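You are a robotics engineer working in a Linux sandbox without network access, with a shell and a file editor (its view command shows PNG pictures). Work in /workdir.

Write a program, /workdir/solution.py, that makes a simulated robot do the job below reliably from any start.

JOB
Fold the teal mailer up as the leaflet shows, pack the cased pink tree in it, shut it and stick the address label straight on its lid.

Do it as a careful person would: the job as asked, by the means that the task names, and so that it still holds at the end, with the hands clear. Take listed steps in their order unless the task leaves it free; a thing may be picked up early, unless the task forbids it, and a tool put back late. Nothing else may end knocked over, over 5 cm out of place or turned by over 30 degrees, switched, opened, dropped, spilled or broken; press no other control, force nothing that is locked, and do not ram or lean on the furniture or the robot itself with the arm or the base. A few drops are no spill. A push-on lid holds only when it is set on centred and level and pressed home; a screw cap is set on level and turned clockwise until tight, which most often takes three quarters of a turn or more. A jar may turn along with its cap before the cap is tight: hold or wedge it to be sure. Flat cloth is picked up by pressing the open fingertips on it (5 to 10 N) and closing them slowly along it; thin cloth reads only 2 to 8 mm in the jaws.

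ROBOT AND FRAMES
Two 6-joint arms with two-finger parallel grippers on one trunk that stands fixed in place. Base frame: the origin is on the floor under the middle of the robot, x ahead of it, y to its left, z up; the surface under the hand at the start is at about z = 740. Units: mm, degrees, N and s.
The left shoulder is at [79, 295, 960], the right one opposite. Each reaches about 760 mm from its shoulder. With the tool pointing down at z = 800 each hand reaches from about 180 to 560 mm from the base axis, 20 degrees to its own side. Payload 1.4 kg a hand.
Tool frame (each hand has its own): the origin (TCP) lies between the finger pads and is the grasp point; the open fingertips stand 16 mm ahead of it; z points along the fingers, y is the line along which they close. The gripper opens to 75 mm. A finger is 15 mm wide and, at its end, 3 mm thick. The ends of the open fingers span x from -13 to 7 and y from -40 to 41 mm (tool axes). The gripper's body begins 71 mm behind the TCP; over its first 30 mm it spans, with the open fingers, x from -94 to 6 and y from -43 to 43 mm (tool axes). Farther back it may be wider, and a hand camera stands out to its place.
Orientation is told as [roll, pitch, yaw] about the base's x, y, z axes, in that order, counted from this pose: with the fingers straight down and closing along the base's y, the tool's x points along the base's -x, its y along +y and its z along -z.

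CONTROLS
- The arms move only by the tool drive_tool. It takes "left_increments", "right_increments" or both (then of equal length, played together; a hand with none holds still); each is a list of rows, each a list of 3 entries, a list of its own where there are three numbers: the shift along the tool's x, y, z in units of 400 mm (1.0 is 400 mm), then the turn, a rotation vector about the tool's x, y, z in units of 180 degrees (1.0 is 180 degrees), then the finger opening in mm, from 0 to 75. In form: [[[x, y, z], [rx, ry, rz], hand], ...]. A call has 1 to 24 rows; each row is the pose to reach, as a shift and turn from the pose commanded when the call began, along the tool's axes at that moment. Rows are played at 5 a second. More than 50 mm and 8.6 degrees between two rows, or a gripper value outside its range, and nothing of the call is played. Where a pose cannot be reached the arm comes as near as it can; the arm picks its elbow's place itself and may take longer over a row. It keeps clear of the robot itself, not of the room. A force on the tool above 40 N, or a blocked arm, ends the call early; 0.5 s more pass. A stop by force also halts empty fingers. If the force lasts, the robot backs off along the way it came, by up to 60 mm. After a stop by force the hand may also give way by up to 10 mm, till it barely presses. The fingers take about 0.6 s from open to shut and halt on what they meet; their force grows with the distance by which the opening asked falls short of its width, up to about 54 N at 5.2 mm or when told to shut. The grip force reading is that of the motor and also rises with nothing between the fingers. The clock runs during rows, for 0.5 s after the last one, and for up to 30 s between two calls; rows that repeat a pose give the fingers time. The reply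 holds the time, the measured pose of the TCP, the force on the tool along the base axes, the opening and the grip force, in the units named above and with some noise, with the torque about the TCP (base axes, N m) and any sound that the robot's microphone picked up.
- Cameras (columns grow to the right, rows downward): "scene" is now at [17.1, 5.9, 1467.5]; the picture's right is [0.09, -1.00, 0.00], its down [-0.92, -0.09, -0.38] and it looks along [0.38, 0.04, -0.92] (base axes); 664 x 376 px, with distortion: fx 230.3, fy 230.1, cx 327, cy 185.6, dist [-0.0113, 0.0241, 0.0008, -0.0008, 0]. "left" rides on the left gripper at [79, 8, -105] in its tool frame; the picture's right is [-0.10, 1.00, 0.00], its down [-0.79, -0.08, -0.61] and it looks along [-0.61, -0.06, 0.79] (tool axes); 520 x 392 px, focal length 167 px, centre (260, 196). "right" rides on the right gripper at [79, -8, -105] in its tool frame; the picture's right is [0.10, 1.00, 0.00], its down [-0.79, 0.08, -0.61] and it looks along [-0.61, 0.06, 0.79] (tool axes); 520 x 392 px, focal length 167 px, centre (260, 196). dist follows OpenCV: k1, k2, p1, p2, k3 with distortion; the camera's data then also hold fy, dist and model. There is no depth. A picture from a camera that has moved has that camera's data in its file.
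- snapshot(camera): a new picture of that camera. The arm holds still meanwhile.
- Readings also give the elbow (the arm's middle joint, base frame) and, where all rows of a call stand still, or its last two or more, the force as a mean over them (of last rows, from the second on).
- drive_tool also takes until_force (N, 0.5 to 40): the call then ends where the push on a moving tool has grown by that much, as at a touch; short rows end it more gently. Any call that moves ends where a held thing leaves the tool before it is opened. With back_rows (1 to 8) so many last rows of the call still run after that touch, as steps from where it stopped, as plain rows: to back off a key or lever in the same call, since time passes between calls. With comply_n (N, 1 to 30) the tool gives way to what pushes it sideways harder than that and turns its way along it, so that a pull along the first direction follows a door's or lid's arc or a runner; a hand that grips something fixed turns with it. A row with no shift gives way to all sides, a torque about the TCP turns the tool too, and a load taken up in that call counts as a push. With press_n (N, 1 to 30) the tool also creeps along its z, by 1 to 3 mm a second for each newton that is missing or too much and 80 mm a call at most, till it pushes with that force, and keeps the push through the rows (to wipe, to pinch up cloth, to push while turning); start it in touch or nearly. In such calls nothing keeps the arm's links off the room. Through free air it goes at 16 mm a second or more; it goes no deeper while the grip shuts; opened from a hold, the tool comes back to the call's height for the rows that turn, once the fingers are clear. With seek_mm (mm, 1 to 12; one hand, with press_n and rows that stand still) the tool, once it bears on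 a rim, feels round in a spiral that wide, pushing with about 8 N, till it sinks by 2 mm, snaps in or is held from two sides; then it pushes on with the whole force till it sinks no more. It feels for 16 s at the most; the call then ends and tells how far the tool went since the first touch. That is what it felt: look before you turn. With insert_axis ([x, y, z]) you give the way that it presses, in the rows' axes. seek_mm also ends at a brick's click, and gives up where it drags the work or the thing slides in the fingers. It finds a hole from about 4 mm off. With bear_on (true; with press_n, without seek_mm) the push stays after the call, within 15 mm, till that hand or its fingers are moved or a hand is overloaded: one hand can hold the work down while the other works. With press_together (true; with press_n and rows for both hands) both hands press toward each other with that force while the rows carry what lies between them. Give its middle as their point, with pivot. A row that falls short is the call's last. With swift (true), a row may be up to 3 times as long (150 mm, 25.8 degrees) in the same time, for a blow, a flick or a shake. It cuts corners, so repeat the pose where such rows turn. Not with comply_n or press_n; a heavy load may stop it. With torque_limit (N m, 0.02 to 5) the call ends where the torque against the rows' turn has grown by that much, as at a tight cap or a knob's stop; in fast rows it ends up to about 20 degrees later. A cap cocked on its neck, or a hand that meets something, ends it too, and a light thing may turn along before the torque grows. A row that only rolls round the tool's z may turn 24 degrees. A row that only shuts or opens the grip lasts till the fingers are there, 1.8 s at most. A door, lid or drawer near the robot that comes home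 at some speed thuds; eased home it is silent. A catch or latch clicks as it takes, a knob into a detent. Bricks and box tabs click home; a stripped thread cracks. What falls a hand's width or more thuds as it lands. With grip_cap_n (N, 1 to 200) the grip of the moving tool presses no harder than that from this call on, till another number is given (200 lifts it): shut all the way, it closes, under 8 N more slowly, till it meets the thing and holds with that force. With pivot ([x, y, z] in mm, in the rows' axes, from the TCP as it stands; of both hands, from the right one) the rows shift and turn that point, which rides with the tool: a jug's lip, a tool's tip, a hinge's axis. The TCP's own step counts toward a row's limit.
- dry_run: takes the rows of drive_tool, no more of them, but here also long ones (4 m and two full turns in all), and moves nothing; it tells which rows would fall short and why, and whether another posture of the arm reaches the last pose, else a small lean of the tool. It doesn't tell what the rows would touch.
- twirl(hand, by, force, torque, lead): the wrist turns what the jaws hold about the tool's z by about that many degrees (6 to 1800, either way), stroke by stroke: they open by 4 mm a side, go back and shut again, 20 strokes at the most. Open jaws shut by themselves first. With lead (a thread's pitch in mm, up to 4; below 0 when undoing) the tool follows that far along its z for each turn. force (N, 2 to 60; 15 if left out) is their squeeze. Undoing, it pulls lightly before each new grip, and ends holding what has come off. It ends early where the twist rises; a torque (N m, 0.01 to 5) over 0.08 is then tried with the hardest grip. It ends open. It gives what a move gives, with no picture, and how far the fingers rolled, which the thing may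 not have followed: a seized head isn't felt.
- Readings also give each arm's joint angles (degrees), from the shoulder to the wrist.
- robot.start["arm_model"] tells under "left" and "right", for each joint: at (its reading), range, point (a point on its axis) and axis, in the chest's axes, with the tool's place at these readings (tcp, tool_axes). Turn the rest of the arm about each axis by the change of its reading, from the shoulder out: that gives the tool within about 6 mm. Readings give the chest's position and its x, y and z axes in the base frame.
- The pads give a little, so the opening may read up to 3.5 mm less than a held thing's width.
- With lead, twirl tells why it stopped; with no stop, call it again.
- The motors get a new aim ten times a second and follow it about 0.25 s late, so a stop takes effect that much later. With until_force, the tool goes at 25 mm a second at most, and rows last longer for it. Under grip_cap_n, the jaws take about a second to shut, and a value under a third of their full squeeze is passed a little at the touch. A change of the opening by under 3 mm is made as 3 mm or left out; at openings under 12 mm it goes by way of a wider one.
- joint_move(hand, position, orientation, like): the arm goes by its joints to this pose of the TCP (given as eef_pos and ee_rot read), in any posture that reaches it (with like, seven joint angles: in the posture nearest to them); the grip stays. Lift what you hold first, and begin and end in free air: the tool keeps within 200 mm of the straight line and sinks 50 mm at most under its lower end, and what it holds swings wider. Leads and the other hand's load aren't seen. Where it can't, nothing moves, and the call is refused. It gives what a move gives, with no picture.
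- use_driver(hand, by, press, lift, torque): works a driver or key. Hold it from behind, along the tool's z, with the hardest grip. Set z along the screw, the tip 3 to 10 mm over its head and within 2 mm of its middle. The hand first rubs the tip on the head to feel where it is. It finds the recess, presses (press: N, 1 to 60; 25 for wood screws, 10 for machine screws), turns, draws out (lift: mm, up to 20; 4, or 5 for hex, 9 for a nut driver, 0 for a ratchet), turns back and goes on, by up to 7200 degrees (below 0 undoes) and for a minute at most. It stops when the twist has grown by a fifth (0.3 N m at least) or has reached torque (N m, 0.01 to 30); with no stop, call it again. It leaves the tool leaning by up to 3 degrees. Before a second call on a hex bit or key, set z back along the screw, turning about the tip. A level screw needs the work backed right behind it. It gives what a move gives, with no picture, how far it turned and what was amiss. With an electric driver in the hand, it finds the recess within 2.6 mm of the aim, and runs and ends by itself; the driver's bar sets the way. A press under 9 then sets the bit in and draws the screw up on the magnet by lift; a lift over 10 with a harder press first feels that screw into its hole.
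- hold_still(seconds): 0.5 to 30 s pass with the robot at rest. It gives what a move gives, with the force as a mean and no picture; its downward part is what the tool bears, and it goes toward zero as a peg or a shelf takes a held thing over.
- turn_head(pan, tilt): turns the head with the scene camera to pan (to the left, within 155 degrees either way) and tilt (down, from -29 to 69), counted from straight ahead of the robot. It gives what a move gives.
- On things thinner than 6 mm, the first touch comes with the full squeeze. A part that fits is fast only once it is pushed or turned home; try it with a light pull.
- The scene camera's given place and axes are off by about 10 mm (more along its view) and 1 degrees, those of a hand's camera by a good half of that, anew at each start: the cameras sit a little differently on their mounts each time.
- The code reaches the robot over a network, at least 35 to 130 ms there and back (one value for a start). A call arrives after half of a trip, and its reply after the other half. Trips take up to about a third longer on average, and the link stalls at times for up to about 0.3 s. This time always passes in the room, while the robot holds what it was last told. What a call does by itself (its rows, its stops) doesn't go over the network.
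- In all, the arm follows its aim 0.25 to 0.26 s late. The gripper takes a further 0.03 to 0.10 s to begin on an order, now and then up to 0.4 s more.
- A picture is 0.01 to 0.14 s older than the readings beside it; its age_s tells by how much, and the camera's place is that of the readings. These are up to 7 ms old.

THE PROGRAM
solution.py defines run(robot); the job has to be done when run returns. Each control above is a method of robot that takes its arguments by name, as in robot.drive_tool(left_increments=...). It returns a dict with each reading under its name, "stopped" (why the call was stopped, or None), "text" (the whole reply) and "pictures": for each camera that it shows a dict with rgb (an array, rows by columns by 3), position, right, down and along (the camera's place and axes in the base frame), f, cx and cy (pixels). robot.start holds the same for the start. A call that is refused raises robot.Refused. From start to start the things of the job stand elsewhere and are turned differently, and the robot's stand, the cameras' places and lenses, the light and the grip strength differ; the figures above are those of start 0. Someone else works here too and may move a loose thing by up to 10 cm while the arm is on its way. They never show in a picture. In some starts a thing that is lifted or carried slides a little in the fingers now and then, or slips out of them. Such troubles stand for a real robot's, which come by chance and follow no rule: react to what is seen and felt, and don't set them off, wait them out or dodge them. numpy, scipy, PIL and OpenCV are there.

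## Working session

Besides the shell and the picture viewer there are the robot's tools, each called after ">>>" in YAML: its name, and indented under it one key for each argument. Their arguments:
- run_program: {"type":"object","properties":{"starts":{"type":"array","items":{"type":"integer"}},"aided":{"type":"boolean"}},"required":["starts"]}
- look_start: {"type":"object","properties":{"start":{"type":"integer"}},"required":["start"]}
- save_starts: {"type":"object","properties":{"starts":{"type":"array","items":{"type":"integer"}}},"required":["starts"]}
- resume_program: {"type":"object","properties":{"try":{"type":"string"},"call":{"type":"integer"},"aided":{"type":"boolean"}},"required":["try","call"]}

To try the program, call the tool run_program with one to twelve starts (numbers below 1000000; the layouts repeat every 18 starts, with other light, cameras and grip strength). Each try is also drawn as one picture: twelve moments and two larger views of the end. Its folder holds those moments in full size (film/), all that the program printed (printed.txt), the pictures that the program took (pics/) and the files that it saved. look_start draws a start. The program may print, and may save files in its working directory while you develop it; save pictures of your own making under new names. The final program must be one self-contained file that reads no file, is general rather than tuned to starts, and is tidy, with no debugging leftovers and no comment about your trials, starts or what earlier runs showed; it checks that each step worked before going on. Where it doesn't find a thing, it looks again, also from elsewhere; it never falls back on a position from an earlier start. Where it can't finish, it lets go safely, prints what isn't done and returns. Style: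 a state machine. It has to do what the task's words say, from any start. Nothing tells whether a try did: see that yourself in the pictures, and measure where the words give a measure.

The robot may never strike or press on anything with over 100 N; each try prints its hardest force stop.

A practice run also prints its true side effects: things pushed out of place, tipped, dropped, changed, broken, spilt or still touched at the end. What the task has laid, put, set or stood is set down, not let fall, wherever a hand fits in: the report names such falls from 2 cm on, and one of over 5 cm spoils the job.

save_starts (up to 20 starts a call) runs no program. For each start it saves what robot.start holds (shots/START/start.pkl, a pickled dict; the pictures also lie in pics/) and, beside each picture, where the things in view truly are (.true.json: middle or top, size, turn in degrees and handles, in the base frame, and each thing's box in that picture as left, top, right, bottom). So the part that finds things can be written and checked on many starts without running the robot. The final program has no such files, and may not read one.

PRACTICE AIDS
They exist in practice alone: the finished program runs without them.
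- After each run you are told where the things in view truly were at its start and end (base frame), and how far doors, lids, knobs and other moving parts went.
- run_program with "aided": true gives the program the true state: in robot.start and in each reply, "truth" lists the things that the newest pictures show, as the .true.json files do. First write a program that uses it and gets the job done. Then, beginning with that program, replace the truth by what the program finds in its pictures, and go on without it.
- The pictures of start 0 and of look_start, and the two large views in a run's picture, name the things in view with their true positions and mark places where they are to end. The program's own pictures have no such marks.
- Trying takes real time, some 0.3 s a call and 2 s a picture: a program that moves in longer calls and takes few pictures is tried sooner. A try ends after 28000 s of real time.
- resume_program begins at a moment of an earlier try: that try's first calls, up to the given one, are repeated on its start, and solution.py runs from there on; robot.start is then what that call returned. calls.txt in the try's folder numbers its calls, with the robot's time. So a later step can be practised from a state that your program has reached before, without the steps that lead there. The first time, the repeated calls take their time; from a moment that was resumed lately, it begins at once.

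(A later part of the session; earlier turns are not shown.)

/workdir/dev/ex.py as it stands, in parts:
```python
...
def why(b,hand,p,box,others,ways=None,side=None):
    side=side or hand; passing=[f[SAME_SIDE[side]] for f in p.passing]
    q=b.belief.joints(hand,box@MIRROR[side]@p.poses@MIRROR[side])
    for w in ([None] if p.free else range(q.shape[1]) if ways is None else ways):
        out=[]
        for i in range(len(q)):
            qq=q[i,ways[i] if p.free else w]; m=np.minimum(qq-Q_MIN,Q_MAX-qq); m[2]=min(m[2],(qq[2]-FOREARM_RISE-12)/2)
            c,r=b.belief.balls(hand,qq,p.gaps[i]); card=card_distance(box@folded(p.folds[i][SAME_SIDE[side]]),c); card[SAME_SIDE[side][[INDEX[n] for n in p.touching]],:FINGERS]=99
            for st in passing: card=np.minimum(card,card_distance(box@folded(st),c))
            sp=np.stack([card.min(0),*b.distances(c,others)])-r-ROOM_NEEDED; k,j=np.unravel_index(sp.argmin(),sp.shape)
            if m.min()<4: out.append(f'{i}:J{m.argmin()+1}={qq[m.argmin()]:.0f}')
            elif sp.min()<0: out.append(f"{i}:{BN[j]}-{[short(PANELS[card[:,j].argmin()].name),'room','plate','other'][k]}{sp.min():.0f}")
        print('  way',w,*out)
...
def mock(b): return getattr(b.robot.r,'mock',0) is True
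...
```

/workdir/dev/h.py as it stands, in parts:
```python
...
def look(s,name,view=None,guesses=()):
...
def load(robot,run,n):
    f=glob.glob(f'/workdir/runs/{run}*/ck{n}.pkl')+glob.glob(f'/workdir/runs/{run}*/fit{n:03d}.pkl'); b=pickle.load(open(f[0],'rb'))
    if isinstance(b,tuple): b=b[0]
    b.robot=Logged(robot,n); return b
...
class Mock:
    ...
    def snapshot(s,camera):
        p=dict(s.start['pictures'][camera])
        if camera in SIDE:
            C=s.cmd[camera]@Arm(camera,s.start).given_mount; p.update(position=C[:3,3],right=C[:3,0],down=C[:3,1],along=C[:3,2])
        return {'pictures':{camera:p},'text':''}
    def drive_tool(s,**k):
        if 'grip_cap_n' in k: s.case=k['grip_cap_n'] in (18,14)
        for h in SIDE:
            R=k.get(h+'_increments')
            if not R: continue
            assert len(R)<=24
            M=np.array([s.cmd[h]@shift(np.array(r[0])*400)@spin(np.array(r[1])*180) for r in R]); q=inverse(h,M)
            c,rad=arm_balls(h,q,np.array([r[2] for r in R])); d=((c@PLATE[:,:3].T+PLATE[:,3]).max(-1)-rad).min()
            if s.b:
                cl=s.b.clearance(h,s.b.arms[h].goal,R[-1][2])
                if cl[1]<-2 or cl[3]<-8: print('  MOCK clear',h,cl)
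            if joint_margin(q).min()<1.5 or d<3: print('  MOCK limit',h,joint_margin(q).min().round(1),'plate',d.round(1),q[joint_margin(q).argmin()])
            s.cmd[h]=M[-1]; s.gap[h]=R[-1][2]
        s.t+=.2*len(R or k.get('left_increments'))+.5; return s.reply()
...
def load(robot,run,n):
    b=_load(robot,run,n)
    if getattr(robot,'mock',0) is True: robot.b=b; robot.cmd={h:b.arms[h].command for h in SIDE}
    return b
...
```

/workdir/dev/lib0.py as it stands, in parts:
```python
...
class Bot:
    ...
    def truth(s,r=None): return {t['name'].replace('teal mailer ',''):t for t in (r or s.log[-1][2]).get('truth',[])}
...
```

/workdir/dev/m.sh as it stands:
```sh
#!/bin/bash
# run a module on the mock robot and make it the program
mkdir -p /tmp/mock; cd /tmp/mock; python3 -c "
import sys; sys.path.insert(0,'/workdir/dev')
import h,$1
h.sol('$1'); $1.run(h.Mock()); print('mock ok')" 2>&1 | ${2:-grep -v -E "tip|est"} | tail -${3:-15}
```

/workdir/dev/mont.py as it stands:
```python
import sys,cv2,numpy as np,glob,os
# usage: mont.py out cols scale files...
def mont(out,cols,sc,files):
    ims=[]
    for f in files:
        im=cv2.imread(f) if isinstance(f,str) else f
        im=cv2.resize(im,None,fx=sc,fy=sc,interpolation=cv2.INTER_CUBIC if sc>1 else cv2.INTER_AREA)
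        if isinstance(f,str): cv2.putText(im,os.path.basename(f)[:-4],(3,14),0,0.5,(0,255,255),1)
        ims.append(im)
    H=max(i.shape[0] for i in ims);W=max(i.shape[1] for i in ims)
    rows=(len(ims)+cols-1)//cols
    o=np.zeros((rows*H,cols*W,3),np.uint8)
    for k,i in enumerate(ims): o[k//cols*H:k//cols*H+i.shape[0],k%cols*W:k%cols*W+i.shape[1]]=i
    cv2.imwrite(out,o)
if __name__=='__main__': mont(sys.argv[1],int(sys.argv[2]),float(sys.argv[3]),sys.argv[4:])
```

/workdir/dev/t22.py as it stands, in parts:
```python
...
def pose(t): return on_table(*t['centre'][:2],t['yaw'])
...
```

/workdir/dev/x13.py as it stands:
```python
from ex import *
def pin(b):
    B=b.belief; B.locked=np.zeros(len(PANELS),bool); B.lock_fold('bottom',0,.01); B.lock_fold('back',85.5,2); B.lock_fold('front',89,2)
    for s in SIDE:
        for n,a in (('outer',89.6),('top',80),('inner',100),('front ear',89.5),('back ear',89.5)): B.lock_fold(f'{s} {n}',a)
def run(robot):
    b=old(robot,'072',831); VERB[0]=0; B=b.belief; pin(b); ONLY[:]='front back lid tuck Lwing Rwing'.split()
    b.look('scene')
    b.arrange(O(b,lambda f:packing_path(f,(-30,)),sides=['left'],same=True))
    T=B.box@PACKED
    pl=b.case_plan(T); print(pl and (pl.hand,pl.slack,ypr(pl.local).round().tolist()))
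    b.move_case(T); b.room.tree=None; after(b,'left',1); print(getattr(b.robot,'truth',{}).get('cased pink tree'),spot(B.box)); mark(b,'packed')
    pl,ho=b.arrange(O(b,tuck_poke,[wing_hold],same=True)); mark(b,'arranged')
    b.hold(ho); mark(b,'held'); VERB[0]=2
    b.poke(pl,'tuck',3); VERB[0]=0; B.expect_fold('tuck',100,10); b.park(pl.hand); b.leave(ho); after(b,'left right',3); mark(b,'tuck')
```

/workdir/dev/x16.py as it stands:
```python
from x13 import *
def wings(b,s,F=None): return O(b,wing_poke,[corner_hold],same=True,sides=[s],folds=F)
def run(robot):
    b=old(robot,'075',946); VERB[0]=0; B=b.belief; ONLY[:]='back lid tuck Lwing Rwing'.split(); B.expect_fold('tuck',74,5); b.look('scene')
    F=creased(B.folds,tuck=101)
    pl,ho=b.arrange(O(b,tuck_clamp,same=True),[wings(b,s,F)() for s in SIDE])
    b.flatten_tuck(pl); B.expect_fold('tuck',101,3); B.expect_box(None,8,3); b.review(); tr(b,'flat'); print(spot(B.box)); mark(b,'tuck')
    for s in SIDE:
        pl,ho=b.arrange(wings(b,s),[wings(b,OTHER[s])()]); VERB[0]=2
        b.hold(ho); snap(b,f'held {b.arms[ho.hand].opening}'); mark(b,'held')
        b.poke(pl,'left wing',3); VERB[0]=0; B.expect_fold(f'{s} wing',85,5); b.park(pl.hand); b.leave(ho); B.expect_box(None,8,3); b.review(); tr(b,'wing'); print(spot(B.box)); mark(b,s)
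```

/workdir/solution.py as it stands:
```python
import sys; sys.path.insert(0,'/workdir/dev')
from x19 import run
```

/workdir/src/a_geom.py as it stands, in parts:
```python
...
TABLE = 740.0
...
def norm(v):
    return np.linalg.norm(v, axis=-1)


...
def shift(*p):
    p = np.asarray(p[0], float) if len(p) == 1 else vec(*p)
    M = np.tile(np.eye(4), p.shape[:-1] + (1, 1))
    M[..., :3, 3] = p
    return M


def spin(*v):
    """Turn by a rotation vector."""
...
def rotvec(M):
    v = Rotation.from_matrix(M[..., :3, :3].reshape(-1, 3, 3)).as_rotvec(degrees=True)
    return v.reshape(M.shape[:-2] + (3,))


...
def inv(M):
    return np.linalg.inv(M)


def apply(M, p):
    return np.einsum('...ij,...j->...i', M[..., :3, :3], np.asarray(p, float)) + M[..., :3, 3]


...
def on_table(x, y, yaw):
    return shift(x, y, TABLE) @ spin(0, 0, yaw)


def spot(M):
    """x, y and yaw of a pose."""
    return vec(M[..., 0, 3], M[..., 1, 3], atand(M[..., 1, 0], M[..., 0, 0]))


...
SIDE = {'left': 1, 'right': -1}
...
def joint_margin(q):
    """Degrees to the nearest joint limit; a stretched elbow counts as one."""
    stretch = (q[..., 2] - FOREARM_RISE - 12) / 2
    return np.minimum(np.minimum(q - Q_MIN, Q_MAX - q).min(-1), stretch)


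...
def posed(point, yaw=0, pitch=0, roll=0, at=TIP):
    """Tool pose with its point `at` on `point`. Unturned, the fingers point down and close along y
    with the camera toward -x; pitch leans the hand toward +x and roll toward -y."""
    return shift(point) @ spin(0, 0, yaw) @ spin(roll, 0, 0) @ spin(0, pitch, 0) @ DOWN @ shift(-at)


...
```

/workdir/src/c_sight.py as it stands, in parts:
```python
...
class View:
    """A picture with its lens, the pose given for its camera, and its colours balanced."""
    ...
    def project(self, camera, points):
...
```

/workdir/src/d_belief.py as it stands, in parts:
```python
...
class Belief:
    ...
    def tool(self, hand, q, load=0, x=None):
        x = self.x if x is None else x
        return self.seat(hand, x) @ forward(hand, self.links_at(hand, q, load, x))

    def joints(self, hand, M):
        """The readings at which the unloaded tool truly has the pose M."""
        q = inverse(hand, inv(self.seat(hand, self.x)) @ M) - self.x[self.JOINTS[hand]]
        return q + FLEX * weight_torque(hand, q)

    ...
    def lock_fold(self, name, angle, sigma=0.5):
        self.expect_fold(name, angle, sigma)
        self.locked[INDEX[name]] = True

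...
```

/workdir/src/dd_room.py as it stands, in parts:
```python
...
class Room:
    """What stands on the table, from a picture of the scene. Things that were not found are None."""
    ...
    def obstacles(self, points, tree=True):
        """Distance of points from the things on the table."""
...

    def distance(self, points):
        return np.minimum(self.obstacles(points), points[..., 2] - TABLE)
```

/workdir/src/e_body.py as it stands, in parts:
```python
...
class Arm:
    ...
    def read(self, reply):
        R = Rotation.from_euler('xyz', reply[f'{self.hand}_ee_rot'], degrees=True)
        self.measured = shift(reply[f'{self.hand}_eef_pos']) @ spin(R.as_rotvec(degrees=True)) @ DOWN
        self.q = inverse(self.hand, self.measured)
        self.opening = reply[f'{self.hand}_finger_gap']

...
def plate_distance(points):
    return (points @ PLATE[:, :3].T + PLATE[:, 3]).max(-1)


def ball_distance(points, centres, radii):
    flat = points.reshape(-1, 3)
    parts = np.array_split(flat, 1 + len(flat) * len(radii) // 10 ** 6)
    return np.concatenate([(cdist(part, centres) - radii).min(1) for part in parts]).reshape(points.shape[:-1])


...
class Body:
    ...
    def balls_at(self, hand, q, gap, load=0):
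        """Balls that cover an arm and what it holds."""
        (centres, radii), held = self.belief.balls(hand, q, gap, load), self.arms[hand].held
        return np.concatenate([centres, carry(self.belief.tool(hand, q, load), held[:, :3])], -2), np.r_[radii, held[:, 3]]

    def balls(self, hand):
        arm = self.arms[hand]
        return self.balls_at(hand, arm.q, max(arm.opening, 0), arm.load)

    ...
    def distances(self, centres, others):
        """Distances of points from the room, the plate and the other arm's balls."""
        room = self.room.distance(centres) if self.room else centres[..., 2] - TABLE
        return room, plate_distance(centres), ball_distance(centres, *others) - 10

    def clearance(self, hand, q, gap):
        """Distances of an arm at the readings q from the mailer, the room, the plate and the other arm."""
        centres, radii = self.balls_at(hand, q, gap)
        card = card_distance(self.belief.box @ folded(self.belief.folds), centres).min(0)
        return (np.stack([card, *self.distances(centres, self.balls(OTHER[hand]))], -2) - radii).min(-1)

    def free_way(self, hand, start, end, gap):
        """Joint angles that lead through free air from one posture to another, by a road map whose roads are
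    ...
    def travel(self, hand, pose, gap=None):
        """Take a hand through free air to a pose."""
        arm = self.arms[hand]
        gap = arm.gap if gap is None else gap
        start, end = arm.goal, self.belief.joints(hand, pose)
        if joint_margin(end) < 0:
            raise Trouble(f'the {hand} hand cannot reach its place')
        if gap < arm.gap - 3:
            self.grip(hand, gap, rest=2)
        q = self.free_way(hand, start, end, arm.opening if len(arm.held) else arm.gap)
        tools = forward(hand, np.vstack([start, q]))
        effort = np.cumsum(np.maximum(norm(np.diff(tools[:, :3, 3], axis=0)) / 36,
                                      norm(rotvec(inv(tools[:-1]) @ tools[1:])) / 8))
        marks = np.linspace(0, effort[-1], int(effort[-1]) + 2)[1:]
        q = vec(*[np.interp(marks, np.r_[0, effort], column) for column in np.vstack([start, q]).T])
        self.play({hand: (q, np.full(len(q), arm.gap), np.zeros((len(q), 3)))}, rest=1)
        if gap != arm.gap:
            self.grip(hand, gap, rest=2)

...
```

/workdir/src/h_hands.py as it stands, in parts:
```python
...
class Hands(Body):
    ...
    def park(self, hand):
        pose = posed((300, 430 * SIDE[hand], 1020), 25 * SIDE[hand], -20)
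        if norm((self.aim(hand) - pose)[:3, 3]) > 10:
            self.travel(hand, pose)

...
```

```bash
cd /workdir; cat src/a_geom.py | sed -n 1,200p | grep -n -E "^def |^[A-Z_, ]+ =" | cut -c1-170; sed -n '/^def posed/,/^$/p' src/a_geom.py; cat > dev/x20.py <<'E'
from x16 import *
def shut(robot):
    b=old(robot,'080',1218); B=b.belief; B.lock_fold('lid',90,1); B.lock_fold('back',90.5,1); B.lock_fold('tuck',104,1); [B.lock_fold(s+' wing',89) for s in SIDE]
    for a in b.arms.values(): a.gap=75
    return b
def run(robot):
    b=shut(robot); B=b.belief; b.look('scene'); F=b.room.feeder; print(spot(F))
    for h,M in (('right',F@posed((-20,0,110),0,-20)),('right',F@posed((-75,0,78),0,-75)),('right',posed((560,-40,900),10,-60)),('left',B.box@posed((0,0,110),0,0))):
        print(b.belief.joints(h,M))
        b.travel(h,M,75); b.snapshot(h); 
        if h=='left' and not mock(b): print([t for k,t in b.robot.truth.items() if k in b.robot.fresh and 'now' not in t])
        if M[1,3]>-100: b.park(h)
E
dev/m.sh x20 "grep -v est" 20
```

```text
8:TABLE = 740.0
9:DOWN = np.diag([-1.0, 1.0, -1.0, 1.0])
12:def vec(*parts):
16:def norm(v):
20:def unit(v):
24:def sind(a):
28:def cosd(a):
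32:def atand(y, x):
36:def wrap(a, period=360):
40:def shift(*p):
42:    M = np.tile(np.eye(4), p.shape[:-1] + (1, 1))
47:def spin(*v):
50:    M = shift(0 * v)
56:def rotvec(M):
61:def nudge(d, about=(0, 0, 0)):
66:def inv(M):
70:def apply(M, p):
74:def carry(M, points):
79:def blend(A, B, t):
84:def on_table(x, y, yaw):
88:def spot(M):
97:SIDE = {'left': 1, 'right': -1}
98:HAND = {1: 'left', -1: 'right'}
99:OTHER = {'left': 'right', 'right': 'left'}
100:Q_MIN = np.array([-148, -88, 2, -88, 2, -118.0])
101:Q_MAX = np.array([173, 118, 175, 88, 178, 118.0])
102:STIFFNESS = np.array([75, 75, 77, 10.5, 10.8, 10.5])     # N m / rad of the motors
103:FLEX = np.array([0, 0.05, 0.06, 0.15, 0.3, 0.1])        # degrees / N m behind the encoders
104:FRICTION = np.array([0.08, 0.25, 0.18, 0.1, 0.12, 0.1])  # degrees that a joint trails
105:MASSES = [(1.2, (0, 0, 140)), (1.0, (130, 0, 50)), (0.45, (20, 0, -50)), (0.4, (0, 0, -30)),
107:UPPER_ARM, FOREARM, FOREARM_RISE = 264.0, np.hypot(245, 60), atand(60, 245)
108:WRIST_CENTRE = np.array([-44, 0, -166.3])
111:def shoulder(hand):
115:def links(hand, q):
125:def forward(hand, q):
129:def inverse(hand, M):
133:    R = spin(0, 0, -heading) @ M @ DOWN
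146:def joint_margin(q):
152:def levers(hand, q, point, count=6):
155:    F = links(hand, q)
163:def weight_torque(hand, q):
169:TIP, HEEL, PAD = np.array([-1, 0, 16.0]), np.array([5, 0, 16.0]), np.array([-5, 0, 0.0])
172:def posed(point, yaw=0, pitch=0, roll=0, at=TIP):
178:FINGER_BALLS = np.array([(x, y, z, r) for z, y, r, xs in (
182:BODY_BALLS = np.array(
186:ARM_BALLS = [np.array([(0, 0, z, 48) for z in (50, 100, 155, 210, 264)], float),
189:FINGERS = 2 * len(FINGER_BALLS)
192:RADII = np.concatenate([FINGER_BALLS, FINGER_BALLS, BODY_BALLS, *ARM_BALLS])[:, 3]
193:HAND_BALLS = FINGERS + len(BODY_BALLS)
196:def hand_balls(M, gap):
def posed(point, yaw=0, pitch=0, roll=0, at=TIP):
    """Tool pose with its point `at` on `point`. Unturned, the fingers point down and close along y
    with the camera toward -x; pitch leans the hand toward +x and roll toward -y."""
    return shift(point) @ spin(0, 0, yaw) @ spin(roll, 0, 0) @ spin(0, pitch, 0) @ DOWN @ shift(-at)

[ 561.  -287.    17.9]
[  1.1  40.4  76.   44.3  84.2 -17.2]
[-10.9  34.7 150.8 -78.3  62.3  -9.4]
[ 33.7  30.5 101.1  -9.6 110.1  11.7]
[40.4 47.6 62.7 69.8 91.2 57.9]
mock ok
```

>>> resume_program:
  try: "080_start8"
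  call: 1218
  aided: true

```text
start 8: the program ran to its end; ended at 2025 s after 11 calls; force stops 0; side effects: none; picture: runs/081_start8/film.png
truly, at the start (base frame, mm): teal mailer middle [401.0, 14.0, 741.0], turned -96.0 degrees; cased pink tree middle [578.0, 191.0, 760.0], turned 142.0 degrees; teal mailer inside top [405.0, 14.0, 743.0], turned -96.0 degrees; address label middle [566.0, -280.0, 815.0], turned -73.0 degrees; orange carnelian tree middle [371.0, 485.0, 772.0], turned -90.0 degrees; yellow citrine tree middle [406.0, 425.0, 772.0], turned -90.0 degrees; purple amethyst tree middle [451.0, 485.0, 772.0], turned -90.0 degrees; blue sodalite tree middle [486.0, 425.0, 772.0], turned -90.0 degrees; stepped side middle [483.0, 551.0, 850.0], turned -90.0 degrees; stepped side middle [483.0, 599.0, 850.0], turned -90.0 degrees; slotted block middle [484.0, 575.0, 750.0], turned -90.0 degrees; green aventurine tree middle [536.0, 485.0, 772.0], turned -90.0 degrees; new roller middle [531.0, -750.0, 766.0], turned -90.0 degrees; roller cradle middle [531.0, -745.0, 752.0], turned -90.0 degrees; red garnet tree middle [571.0, 425.0, 772.0], turned -90.0 degrees; teal mailer left inner wall middle [421.0, 195.0, 741.0], turned to 0.0 degrees (shut 90.0, open 0.0)
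truly, at the end (base frame, mm): address label middle [592.0, -227.0, 815.0], turned -125.0 degrees; orange carnelian tree middle [371.0, 485.0, 772.0], turned -90.0 degrees; yellow citrine tree middle [406.0, 425.0, 772.0], turned -90.0 degrees; purple amethyst tree middle [451.0, 485.0, 772.0], turned -90.0 degrees; blue sodalite tree middle [486.0, 425.0, 772.0], turned -90.0 degrees; stepped side middle [483.0, 551.0, 850.0], turned -90.0 degrees; stepped side middle [483.0, 599.0, 850.0], turned -90.0 degrees; green aventurine tree middle [536.0, 485.0, 772.0], turned -90.0 degrees; slotted block middle [484.0, 575.0, 750.0], turned -90.0 degrees; red garnet tree middle [571.0, 425.0, 772.0], turned -90.0 degrees; teal mailer right wall top middle [372.0, -112.0, 800.0], turned to 80.5 degrees (shut 90.0, open 0.0); teal mailer right outer wall middle [373.0, -115.0, 771.0], turned to 89.6 degrees (shut 90.0, open 0.0); teal mailer right inner wall middle [371.0, -108.0, 772.0], turned to 98.7 degrees (shut 90.0, open 0.0); label feeder middle [606.0, -261.0, 777.0], turned -80.0 degrees
truly, parts that move: teal mailer left inner wall turns from 90 (shut) to 0 (open) degrees: 0 at the start, 0 to 100 on the way, 100 at the end; teal mailer front wall turns from 90 (shut) to 0 (open) degrees: 89.5 at the start, 89.5 to 89.5 on the way, 89.5 at the end; teal mailer tuck flap turns from 90 (shut) to 0 (open) degrees: 104.2 at the start, 103.3 to 104.7 on the way, 103.3 at the end; teal mailer lid turns from 90 (shut) to 0 (open) degrees: 92.1 at the start, 89.7 to 92.1 on the way, 89.7 at the end; teal mailer left wall top turns from 90 (shut) to 0 (open) degrees: 79.1 at the start, 79.1 to 79.1 on the way, 79.1 at the end; teal mailer left outer wall turns from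 90 (shut) to 0 (open) degrees: 89.6 at the start, 89.6 to 89.6 on the way, 89.6 at the end; teal mailer right inner wall turns from 90 (shut) to 0 (open) degrees: 98.7 at the start, 98.7 to 98.7 on the way, 98.7 at the end; teal mailer back wall turns from 90 (shut) to 0 (open) degrees: 91.2 at the start, 91.2 to 91.3 on the way, 91.3 at the end
   fit 1219 scene 0.80 106
1219  | front ?/89 back ?/90 lid ?/89 tuck ?/104 Lfear ?/90 Lbear ?/89 Louter ?/90 Ltop ?/80 Linner ?/100 Lwing ?/89 Rfear ?/90 Rbear ?/90 Router ?/89 Rtop 80/79 Rinner 99/100 Rwing ?/89 |  est [340.7 -38.5  19.8]
[ 561.  -287.    17.9]
[  1.   40.4  76.   44.3  84.2 -17.2]
[-10.9  34.7 150.8 -78.3  62.3  -9.4]
[ 33.7  30.5 101.1  -9.6 110.1  11.7]
[45.3 43.7 69.5 66.8 91.1 62.1]
[{'name': 'address label', 'centre': [592.0, -227.0, 815.0], 'size': [56.0, 86.0, 0.0], 'yaw': -125.0, 'tilt': 0, 'foot_top_z': [815.0, 816.0]}, {'name': 'label feeder', 'centre': [606.0, -261.0, 777.0], 'size': [120.0, 118.0, 75.0], 'yaw': -80.0, 'tilt': 0, 'foot_top_z': [740.0, 815.0]}]
```

```bash
cd /workdir; python3 - <<'E'
import cv2,glob,numpy as np,sys
sys.path.insert(0,'dev'); from mont import mont
R=sorted(glob.glob('runs/*'))[-1]; fs=sorted(glob.glob(R+'/pics/*.png'))[-4:]
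mont('w/a.png',2,1.3,fs)
E
```

```text
(no output)
```

View /workdir/w/a.png

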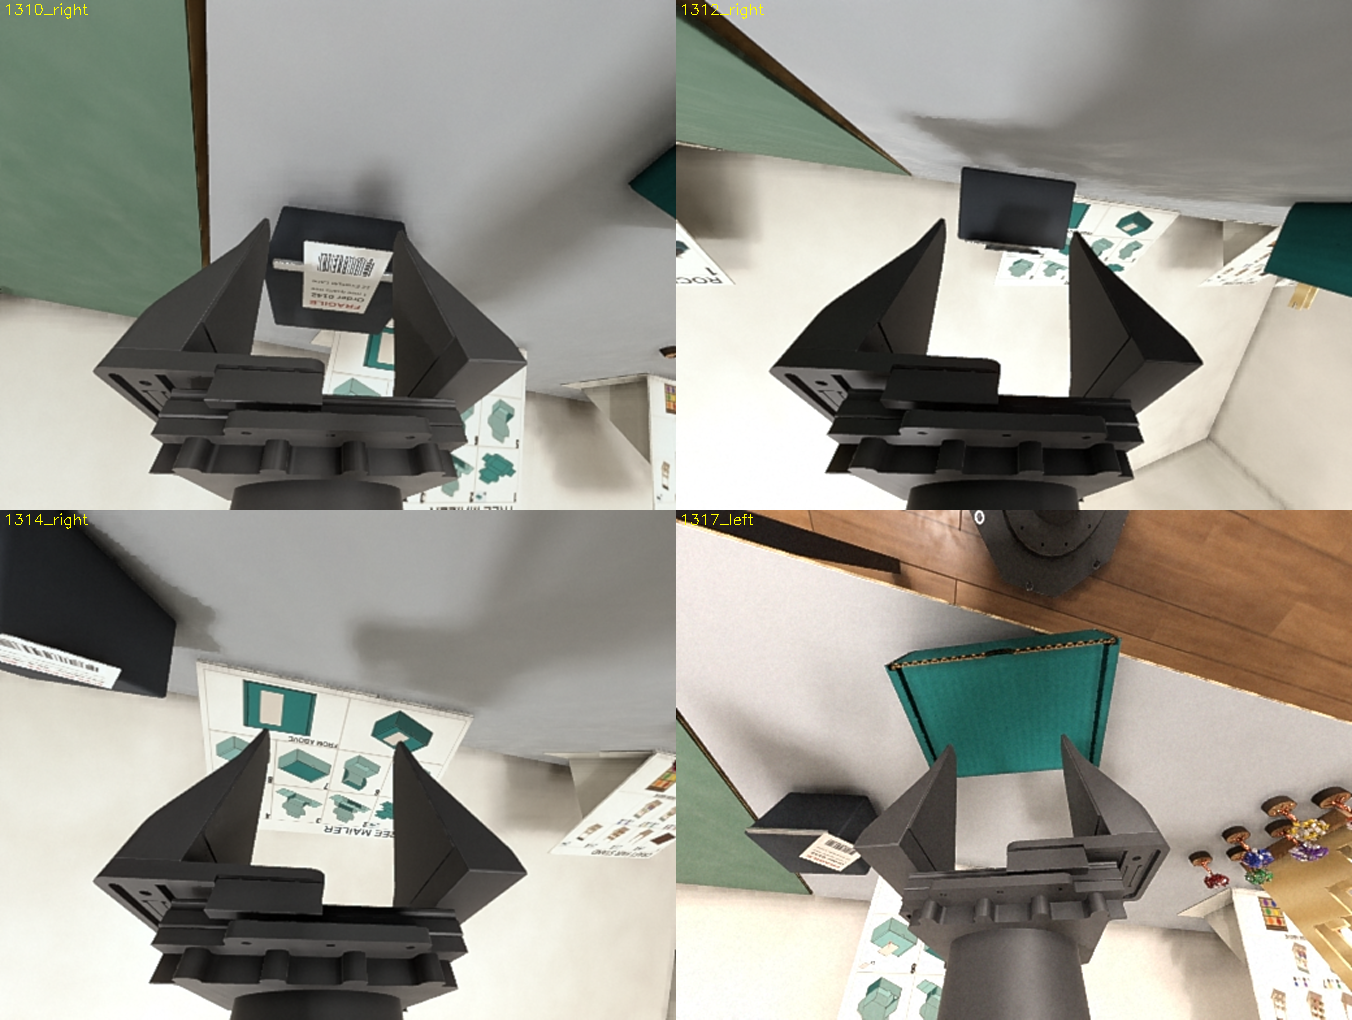

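```bash
cd /workdir; cat > dev/t35.py <<'E'
from x20 import *
b=shut(Mock()); B=b.belief; F=b.room.feeder
A,Z=F@posed((-75,0,78),0,-75),posed((560,-40,900),10,-60)
q=b.free_way('right',B.joints('right',A),B.joints('right',Z),75)
print(b.clearance('right',B.joints('right',A),75))
for k in q[::3]:
    c,r=b.balls_at('right',k,75); d=b.room.obstacles(c)-r; j=d.argmin(); print(k,apply(inv(F)@B.tool('right',k),TIP),BN[j],d[j].round(),(c[:,2]-740-r).min().round())
E
cd /tmp/mock; python3 /workdir/dev/t35.py | head -12; cd /workdir; ls runs/081_start8/film; python3 - <<'E'
import cv2,glob,numpy as np,sys
sys.path.insert(0,'dev'); from mont import mont
fs=sorted(glob.glob('runs/081_start8/film/*'))[2:8]
ims=[cv2.imread(f) for f in fs]; print(ims[0].shape)
mont('w/a.png',3,2,[i[30:210,320:540] for i in ims])
E
```

```text
[161.2   2.6  59.2 512.3]
[-10.9  34.3 150.2 -76.9  62.3  -9.4] [-73.5  -0.8  77.7] fing 27.0 3.0
[-10.9  33.2 148.5 -72.6  62.3  -9.4] [-69.3  -3.2  77.3] fing 23.0 7.0
[-10.9  32.1 146.8 -68.3  62.3  -9.4] [-65.3  -5.3  77.5] fing 18.0 10.0
[-10.9  31.  145.1 -64.   62.3  -9.4] [-61.7  -7.4  78.3] fing 15.0 14.0
[-10.9  29.9 143.4 -59.6  62.3  -9.4] [-58.4  -9.2  79.7] fing 11.0 19.0
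[-10.9  28.7 141.7 -55.3  62.3  -9.4] [-55.4 -10.8  81.6] fing 8.0 25.0
[-10.9  27.6 139.9 -51.   62.3  -9.4] [-52.8 -12.3  84.1] fing 8.0 31.0
[-10.9  26.5 138.2 -46.7  62.3  -9.4] [-50.6 -13.5  87.2] fing 8.0 37.0
[-10.9  25.4 136.5 -42.4  62.3  -9.4] [-48.8 -14.5  90.8] fing 12.0 45.0
[-10.9  24.3 134.8 -38.1  62.3  -9.4] [-47.4 -15.3  95. ] fing 17.0 52.0
[-10.9  23.2 133.1 -33.8  62.3  -9.4] [-46.5 -15.8  99.6] fing 19.0 61.0
00_1991s.png
01_1991s.png
02_2003s.png
03_2003s.png
04_2003s.png
05_2003s.png
06_2003s.png
07_2003s.png
08_2003s.png
09_2003s.png
10_2025s.png
11_2025s.png
(400, 640, 3)
```

View /workdir/w/a.png

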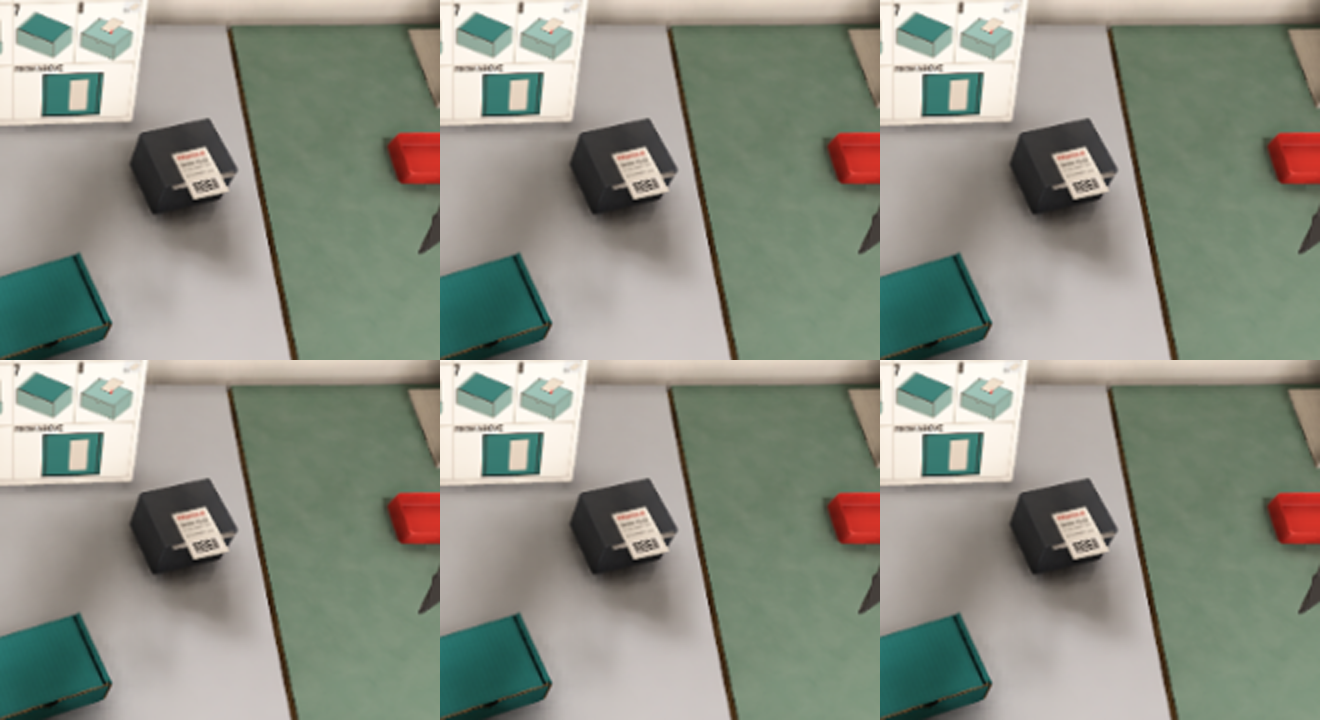

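```bash
cd /workdir; cat > dev/t36.py <<'E'
from ex import *
from mont import mont
ims=[]
for s in range(18):
    st=pickle.load(open(f'/workdir/shots/{s}/start.pkl','rb')); v=View(st['pictures']['scene']); R=Room(v,v.given)
    if R.leaflet is None: print(s,'none'); continue
    u,w=np.meshgrid(np.arange(10,-215,-.9),np.arange(125,0,-.9)); P=apply(R.leaflet@spin(0,33,0),vec(0*u,u,w))
    px=v.project(v.given,P.reshape(-1,3)).reshape(*u.shape,2).astype(np.float32)
    ims.append(cv2.remap(v.rgb[...,::-1].clip(0,255).astype(np.uint8),px[...,0],px[...,1],cv2.INTER_CUBIC))
mont('/workdir/w/a.png',5,1,ims)
E
python3 dev/t36.py
```

```text
(no output)
```

View /workdir/w/a.png

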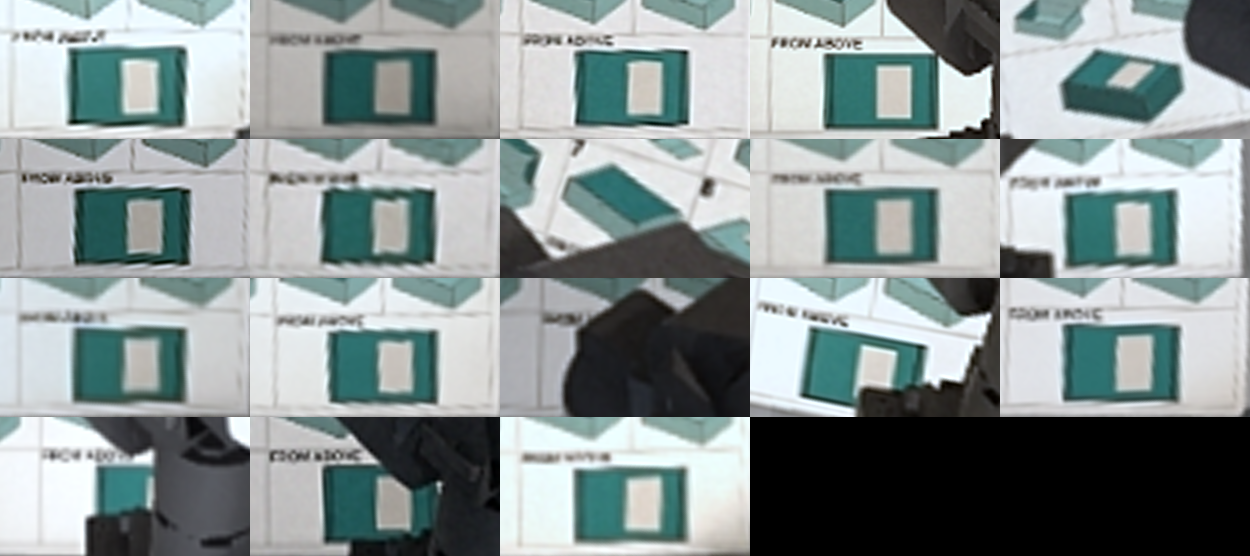

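```bash
cd /workdir; python3 - <<'E'
p='src/e_body.py'; s=open(p).read()
s=s.replace('''        """Distances of points from the room, the plate and the other arm's balls."""
        room = self.room.distance(centres) if self.room else centres[..., 2] - TABLE
        return room, plate_distance(centres), ball_distance(centres, *others) - 10
''','''        """Distances of points from the things on the table, the table, the plate and the other arm's balls."""
        table = centres[..., 2] - TABLE
        things = self.room.obstacles(centres) if self.room else table
        return things, table, plate_distance(centres), ball_distance(centres, *others) - 10
''')
s=s.replace('from the mailer, the room, the plate and the other arm.','from the mailer, and those other distances.')
s=s.replace('''        effort = np.cumsum(np.maximum(norm(np.diff(tools[:, :3, 3], axis=0)) / 36,
                                      norm(rotvec(inv(tools[:-1]) @ tools[1:])) / 8))
''','''        haste = np.clip(self.clearance(hand, q, arm.gap)[:, :2].min(1) / 45, 0.3, 1)
        effort = np.cumsum(np.maximum(norm(np.diff(tools[:, :3, 3], axis=0)) / 36,
                                      norm(rotvec(inv(tools[:-1]) @ tools[1:])) / 8) / haste)
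''')
s=s.replace('"""Take a hand through free air to a pose."""','"""Take a hand through free air to a pose, slowly where it passes near things."""')
open(p,'w').write(s)
p='src/dd_room.py'; s=open(p).read()
s=s[:s.index("\n    def distance(self")]
open(p,'w').write(s)
E
grep -n "room.distance" src/*.py dev/ex.py; sed -i "s/'room','plate','other'/'room','table','plate','other'/" dev/ex.py; sed -i "s/if cl\[1\]<-2 or cl\[3\]<-8/if cl[1:3].min()<-2 or cl[4]<-8/" dev/h.py
sed -n 169,205p src/a_geom.py
cat > dev/t37.py <<'E'
from x20 import *
b=shut(Mock()); B=b.belief
L=[(546,-200,14),(351,-277,-5),(575,-251,-11),(443,-250,-7),(396,-253,12),(573,-325,14),(593,-402,-16),(310,-298,4),(460,-307,-12),(425,-353,-6),(625,-283,-14),(383,-198,-13),(397,-340,0),(602,-275,-36),(389,-267,-4),(290,-250,-15),(290,-330,15)]
PS=(-90,-60,-45,-30,0,30,45,60,90); T=(0,15,30,45,60)
print('psi',PS,'tilt',T)
for l in L:
    F=on_table(*l); out=[]
    for psi in PS:
        s=''
        for t in T:
            best=-9
            for fl in (1,-1):
                M=F@posed((-26,0,75),psi-90*fl,0,-fl*(90-t)); Ms=np.array([M,M@shift(0,0,-35)])
                q=B.joints('right',Ms); c,r=B.balls('right',q,20)
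                best=max(best,min(joint_margin(q).min()-4,(plate_distance(c)-r).min()-8,(c[...,2]-740-r).min()-8))
            s+='#' if best>5 else '+' if best>0 else '.'
        out.append(s)
    print(f'{str(l):18}',*out)
print(M[:3,:3]); print('put')
for l in [(x,y,w) for x,y in ((360,-30),(420,-40),(480,-80)) for w in (-30,0,20,45,70)]:
    F=on_table(*l); out=[]
    for psi in PS:
        s=''
        for t in T:
            k=''
            for fl in (1,-1):
                M=F@posed((-26,-15,66),psi-90*fl,0,-fl*(90-t)); Ms=np.array([M,shift(0,0,40)@M,F@shift(-25,0,0)@inv(F)@M])
                q=B.joints('right',Ms); c,r=B.balls('right',q,20)
                if min(joint_margin(q).min()-4,(plate_distance(c)-r).min()-8,(c[...,2]-740-r).min()-8)>0: k+='ab'[fl<0]
            s+={'':'.','ab':'#'}.get(k,k)
        out.append(s)
    print(f'{str(l):18}',*out)
E
cd /tmp/mock; python3 /workdir/dev/t37.py
```

```text
TIP, HEEL, PAD = np.array([-1, 0, 16.0]), np.array([5, 0, 16.0]), np.array([-5, 0, 0.0])


def posed(point, yaw=0, pitch=0, roll=0, at=TIP):
    """Tool pose with its point `at` on `point`. Unturned, the fingers point down and close along y
    with the camera toward -x; pitch leans the hand toward +x and roll toward -y."""
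    return shift(point) @ spin(0, 0, yaw) @ spin(roll, 0, 0) @ spin(0, pitch, 0) @ DOWN @ shift(-at)


FINGER_BALLS = np.array([(x, y, z, r) for z, y, r, xs in (
    (13, 0, 3.5, (3, -5)), (5, 0, 4.5, (2, -7, -14)), (-6, 1, 6, (1, -10, -21)),
    (-19, 3, 8, (0, -14, -27)), (-34, 6, 10, (-2, -20, -37)), (-52, 11, 13, (-4, -24, -44, -64)))
    for x in xs], float)
BODY_BALLS = np.array(
    [(x, y, -74, 15) for x in (-6, -31, -56, -81) for y in (-31, -10, 10, 31)]
    + [(-82, 0, -93, 17)] + [(-44, 0, z, 33) for z in (-105, -135, -165)]
    + [(x, 0, -113, 13) for x in (0, 20, 40, 60)] + [(86, 0, -114, 25)], float)
ARM_BALLS = [np.array([(0, 0, z, 48) for z in (50, 100, 155, 210, 264)], float),
             np.array([(x, 0, 57, 42) for x in (10, 60, 110, 160, 205)], float),
             np.array([(5, 0, -8, 48), (45, 0, -74, 35), (78, 0, -74, 35)], float)]
FINGERS = 2 * len(FINGER_BALLS)


RADII = np.concatenate([FINGER_BALLS, FINGER_BALLS, BODY_BALLS, *ARM_BALLS])[:, 3]
HAND_BALLS = FINGERS + len(BODY_BALLS)


def hand_balls(M, gap):
    fingers = [carry(M @ shift(0, s * np.asarray(gap) / 2, 0), FINGER_BALLS[:, :3] * (1, s, 1)) for s in (1, -1)]
    return np.concatenate([*fingers, carry(M, BODY_BALLS[:, :3])], -2)


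def arm_balls(hand, q, gap):
    """Centres and radii of balls that cover an arm, the fingers first."""
    F = links(hand, q)
    return np.concatenate([hand_balls(F[-1], gap)] + [carry(M, b[:, :3]) for M, b in zip(F, ARM_BALLS)], -2), RADII
psi (-90, -60, -45, -30, 0, 30, 45, 60, 90) tilt (0, 15, 30, 45, 60)
(546, -200, 14)    ..... ..... ..... ..... ..... ..... ..... ..... .....
(351, -277, -5)    ..### ...+# ...+# ....# ....+ ....+ ....# ....# ...##
(575, -251, -11)   ..+++ ..... ..... ..... ..... ..... ..... ..... .....
(443, -250, -7)    .+### ....# ..... ..... ..... ..... ..... ..... ....#
(396, -253, 12)    ...## ....+ ....+ ..... ..... ....+ ....+ ....# ..+##
(573, -325, 14)    ..... ..... ..... ..... ..... ..... ..... ..... ..+++
(593, -402, -16)   ..... ..... ..... ..... ..... ..... ..... ..... .....
(310, -298, 4)     ..### ...+# ....# ....# ....# ....# ...+# ...+# .+.##
(460, -307, -12)   ..### ....+ ..... ..... ..... ..... ..... ..... ....#
(425, -353, -6)    ...## ....+ ..... ..... ..... ..... ..... ....+ ...##
(625, -283, -14)   ..... ..... ..... ..... ..... ..... ..... ..... .....
(383, -198, -13)   .#### ..+## ...+# ....# ..... ..... ..... ..... ....+
(397, -340, 0)     ...## ....+ ....+ ..... ..... ....+ ....+ ....# ..###
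(602, -275, -36)   ##### ..... ..... ..... ..... ..... ..... ..... .....
(389, -267, -4)    ..### ....# ....# ....+ ..... ..... ....+ ....+ ...+#
(290, -250, -15)   ...## .+### ..+## ...## ....# ....# ....# ....# ...+#
(290, -330, 15)    ...## ....# ....# ....# ....# ...+# ...## ..+## ...##
[[ 1.   0.2  0.1]
 [ 0.3 -0.8 -0.5]
 [ 0.   0.5 -0.9]]
put
(360, -30, -30)    ...## .bbbb .bbbb .bbbb ....b ..... ..... ..... .....
(360, -30, 0)      .bbbb .bbbb ...bb ....b ..... ..... ..... ..... .....
(360, -30, 20)     .bbbb ...bb ....b ..... ..... ..... ..... ..... ....a
(360, -30, 45)     ...bb ..... ..... ..... ..... ..... ..... ..... ...aa
(360, -30, 70)     ..... ..... ..... ..... ..... ..... ....a ...aa .aaaa
(420, -40, -30)    ..### .bbbb .bbbb ..bbb ..... ..... ..... ..... .....
(420, -40, 0)      .bbbb ..bbb ....b ..... ..... ..... ..... ..... .....
(420, -40, 20)     .bbbb ..... ..... ..... ..... ..... ..... ..... .....
(420, -40, 45)     ..... ..... ..... ..... ..... ..... ..... ..... ..aaa
(420, -40, 70)     ..... ..... ..... ..... ..... ..... ..... ...aa .aaaa
(480, -80, -30)    .b#bb .bbbb .bbbb ....b ..... ..... ..... ..... .....
(480, -80, 0)      .bbbb ..... ..... ..... ..... ..... ..... ..... .....
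(480, -80, 20)     ...bb ..... ..... ..... ..... ..... ..... ..... .....
(480, -80, 45)     ..... ..... ..... ..... ..... ..... ..... ..... .aaaa
(480, -80, 70)     ..... ..... ..... ..... ..... ..... ..... ..aaa .aaaa
```

```bash
cd /workdir; sed -i 's/psi-90\*fl/psi+90*fl/g; s/print(M\[:3,:3\]); //' dev/t37.py; cd /tmp/mock; python3 /workdir/dev/t37.py
```

```text
psi (-90, -60, -45, -30, 0, 30, 45, 60, 90) tilt (0, 15, 30, 45, 60)
(546, -200, 14)    ..... .#### .#### .#### ..### .#### .#### .#### .....
(351, -277, -5)    ...## ..+## ...## ...## ...+# ...+# ...## ...## ..###
(575, -251, -11)   ..... ..... .#### +#### .#### .+### .#### .#### ..+++
(443, -250, -7)    ....# ..### .#### .#### ..### ..### .+### .#### .+###
(396, -253, 12)    ..+## .+### ..### ..### ...+# ..### .#### .#### ...##
(573, -325, 14)    ..+++ .#### .#### .+### .#### .#### .#### ..... .....
(593, -402, -16)   ..... .###. ##### .#### .+### .#### .#### +#### .....
(310, -298, 4)     .+.## ...## ...## ...## ....+ ...## ...## ...## ..###
(460, -307, -12)   ....# .+### .#### .#### ..### ..### .#### .#### ..###
(425, -353, -6)    ...## .#### .#### .+### ...## ..### .#### .#### ...##
(625, -283, -14)   ..... ..... .##+. ##### .#### .#### .#### +#### .....
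(383, -198, -13)   ....+ ...## ..### ..### ..### ...## ...## ..### .####
(397, -340, 0)     ..### .#### ..### ..### ...+# ..### ..### .#### ...##
(602, -275, -36)   ..... ..... ..... ..... +#### .#### .+### .#### #####
(389, -267, -4)    ...+# .#### ..### ..### ...## ...## ..### .+### ..###
(290, -250, -15)   ...+# ...## ...## ...## ....# ....+ ....# ...+# ...##
(290, -330, 15)    ...## ...## ....# ....+ ....# ...## ...## ...## ...##
put
(360, -30, -30)    ..... ..... ..... ....a ...aa ...aa ...aa ...## ...##
(360, -30, 0)      ..... ....a ...aa ...aa ...aa ...## ...## ..a## .bbbb
(360, -30, 20)     ....a ...aa ...aa ...aa ...## ...## ..a## .bbbb .bbbb
(360, -30, 45)     ...aa ..aaa ...aa ..b## ..a## .bbbb .bbbb .bbbb ...bb
(360, -30, 70)     .aaaa ..#aa ..### ..### .bbbb .bbbb .bbbb ...bb .....
(420, -40, -30)    ..... ..... ..... ....a .aaaa ..aaa ..### ..### ..###
(420, -40, 0)      ..... ....a ..aaa .aaaa ..aaa ..### ..### ..### .bbbb
(420, -40, 20)     ..... .aaaa .aaaa ..aaa ..### ..### .b#bb .bbbb .bbbb
(420, -40, 45)     ..aaa ..aaa ..aaa ..### ..### .bbbb .bbbb .bbbb .....
(420, -40, 70)     .aaaa ..### ..### ..### .#bbb .bbbb ..bbb ..... .....
(480, -80, -30)    ..... ..... ..... ....a .aaaa ..aaa ..### ..### .b#bb
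(480, -80, 0)      ..... ....a .aaaa .aaaa ..#aa ..### ..### .b#bb .bbbb
(480, -80, 20)     ..... .aaaa .aaaa .aaaa ..### .b### .bbbb .bbbb ...bb
(480, -80, 45)     .aaaa .#aaa .a### ..### .b### .bbbb .bbbb ..bbb .....
(480, -80, 70)     .aaaa ..### ..### .b### .bbbb ..bbb ..... ..... .....
```

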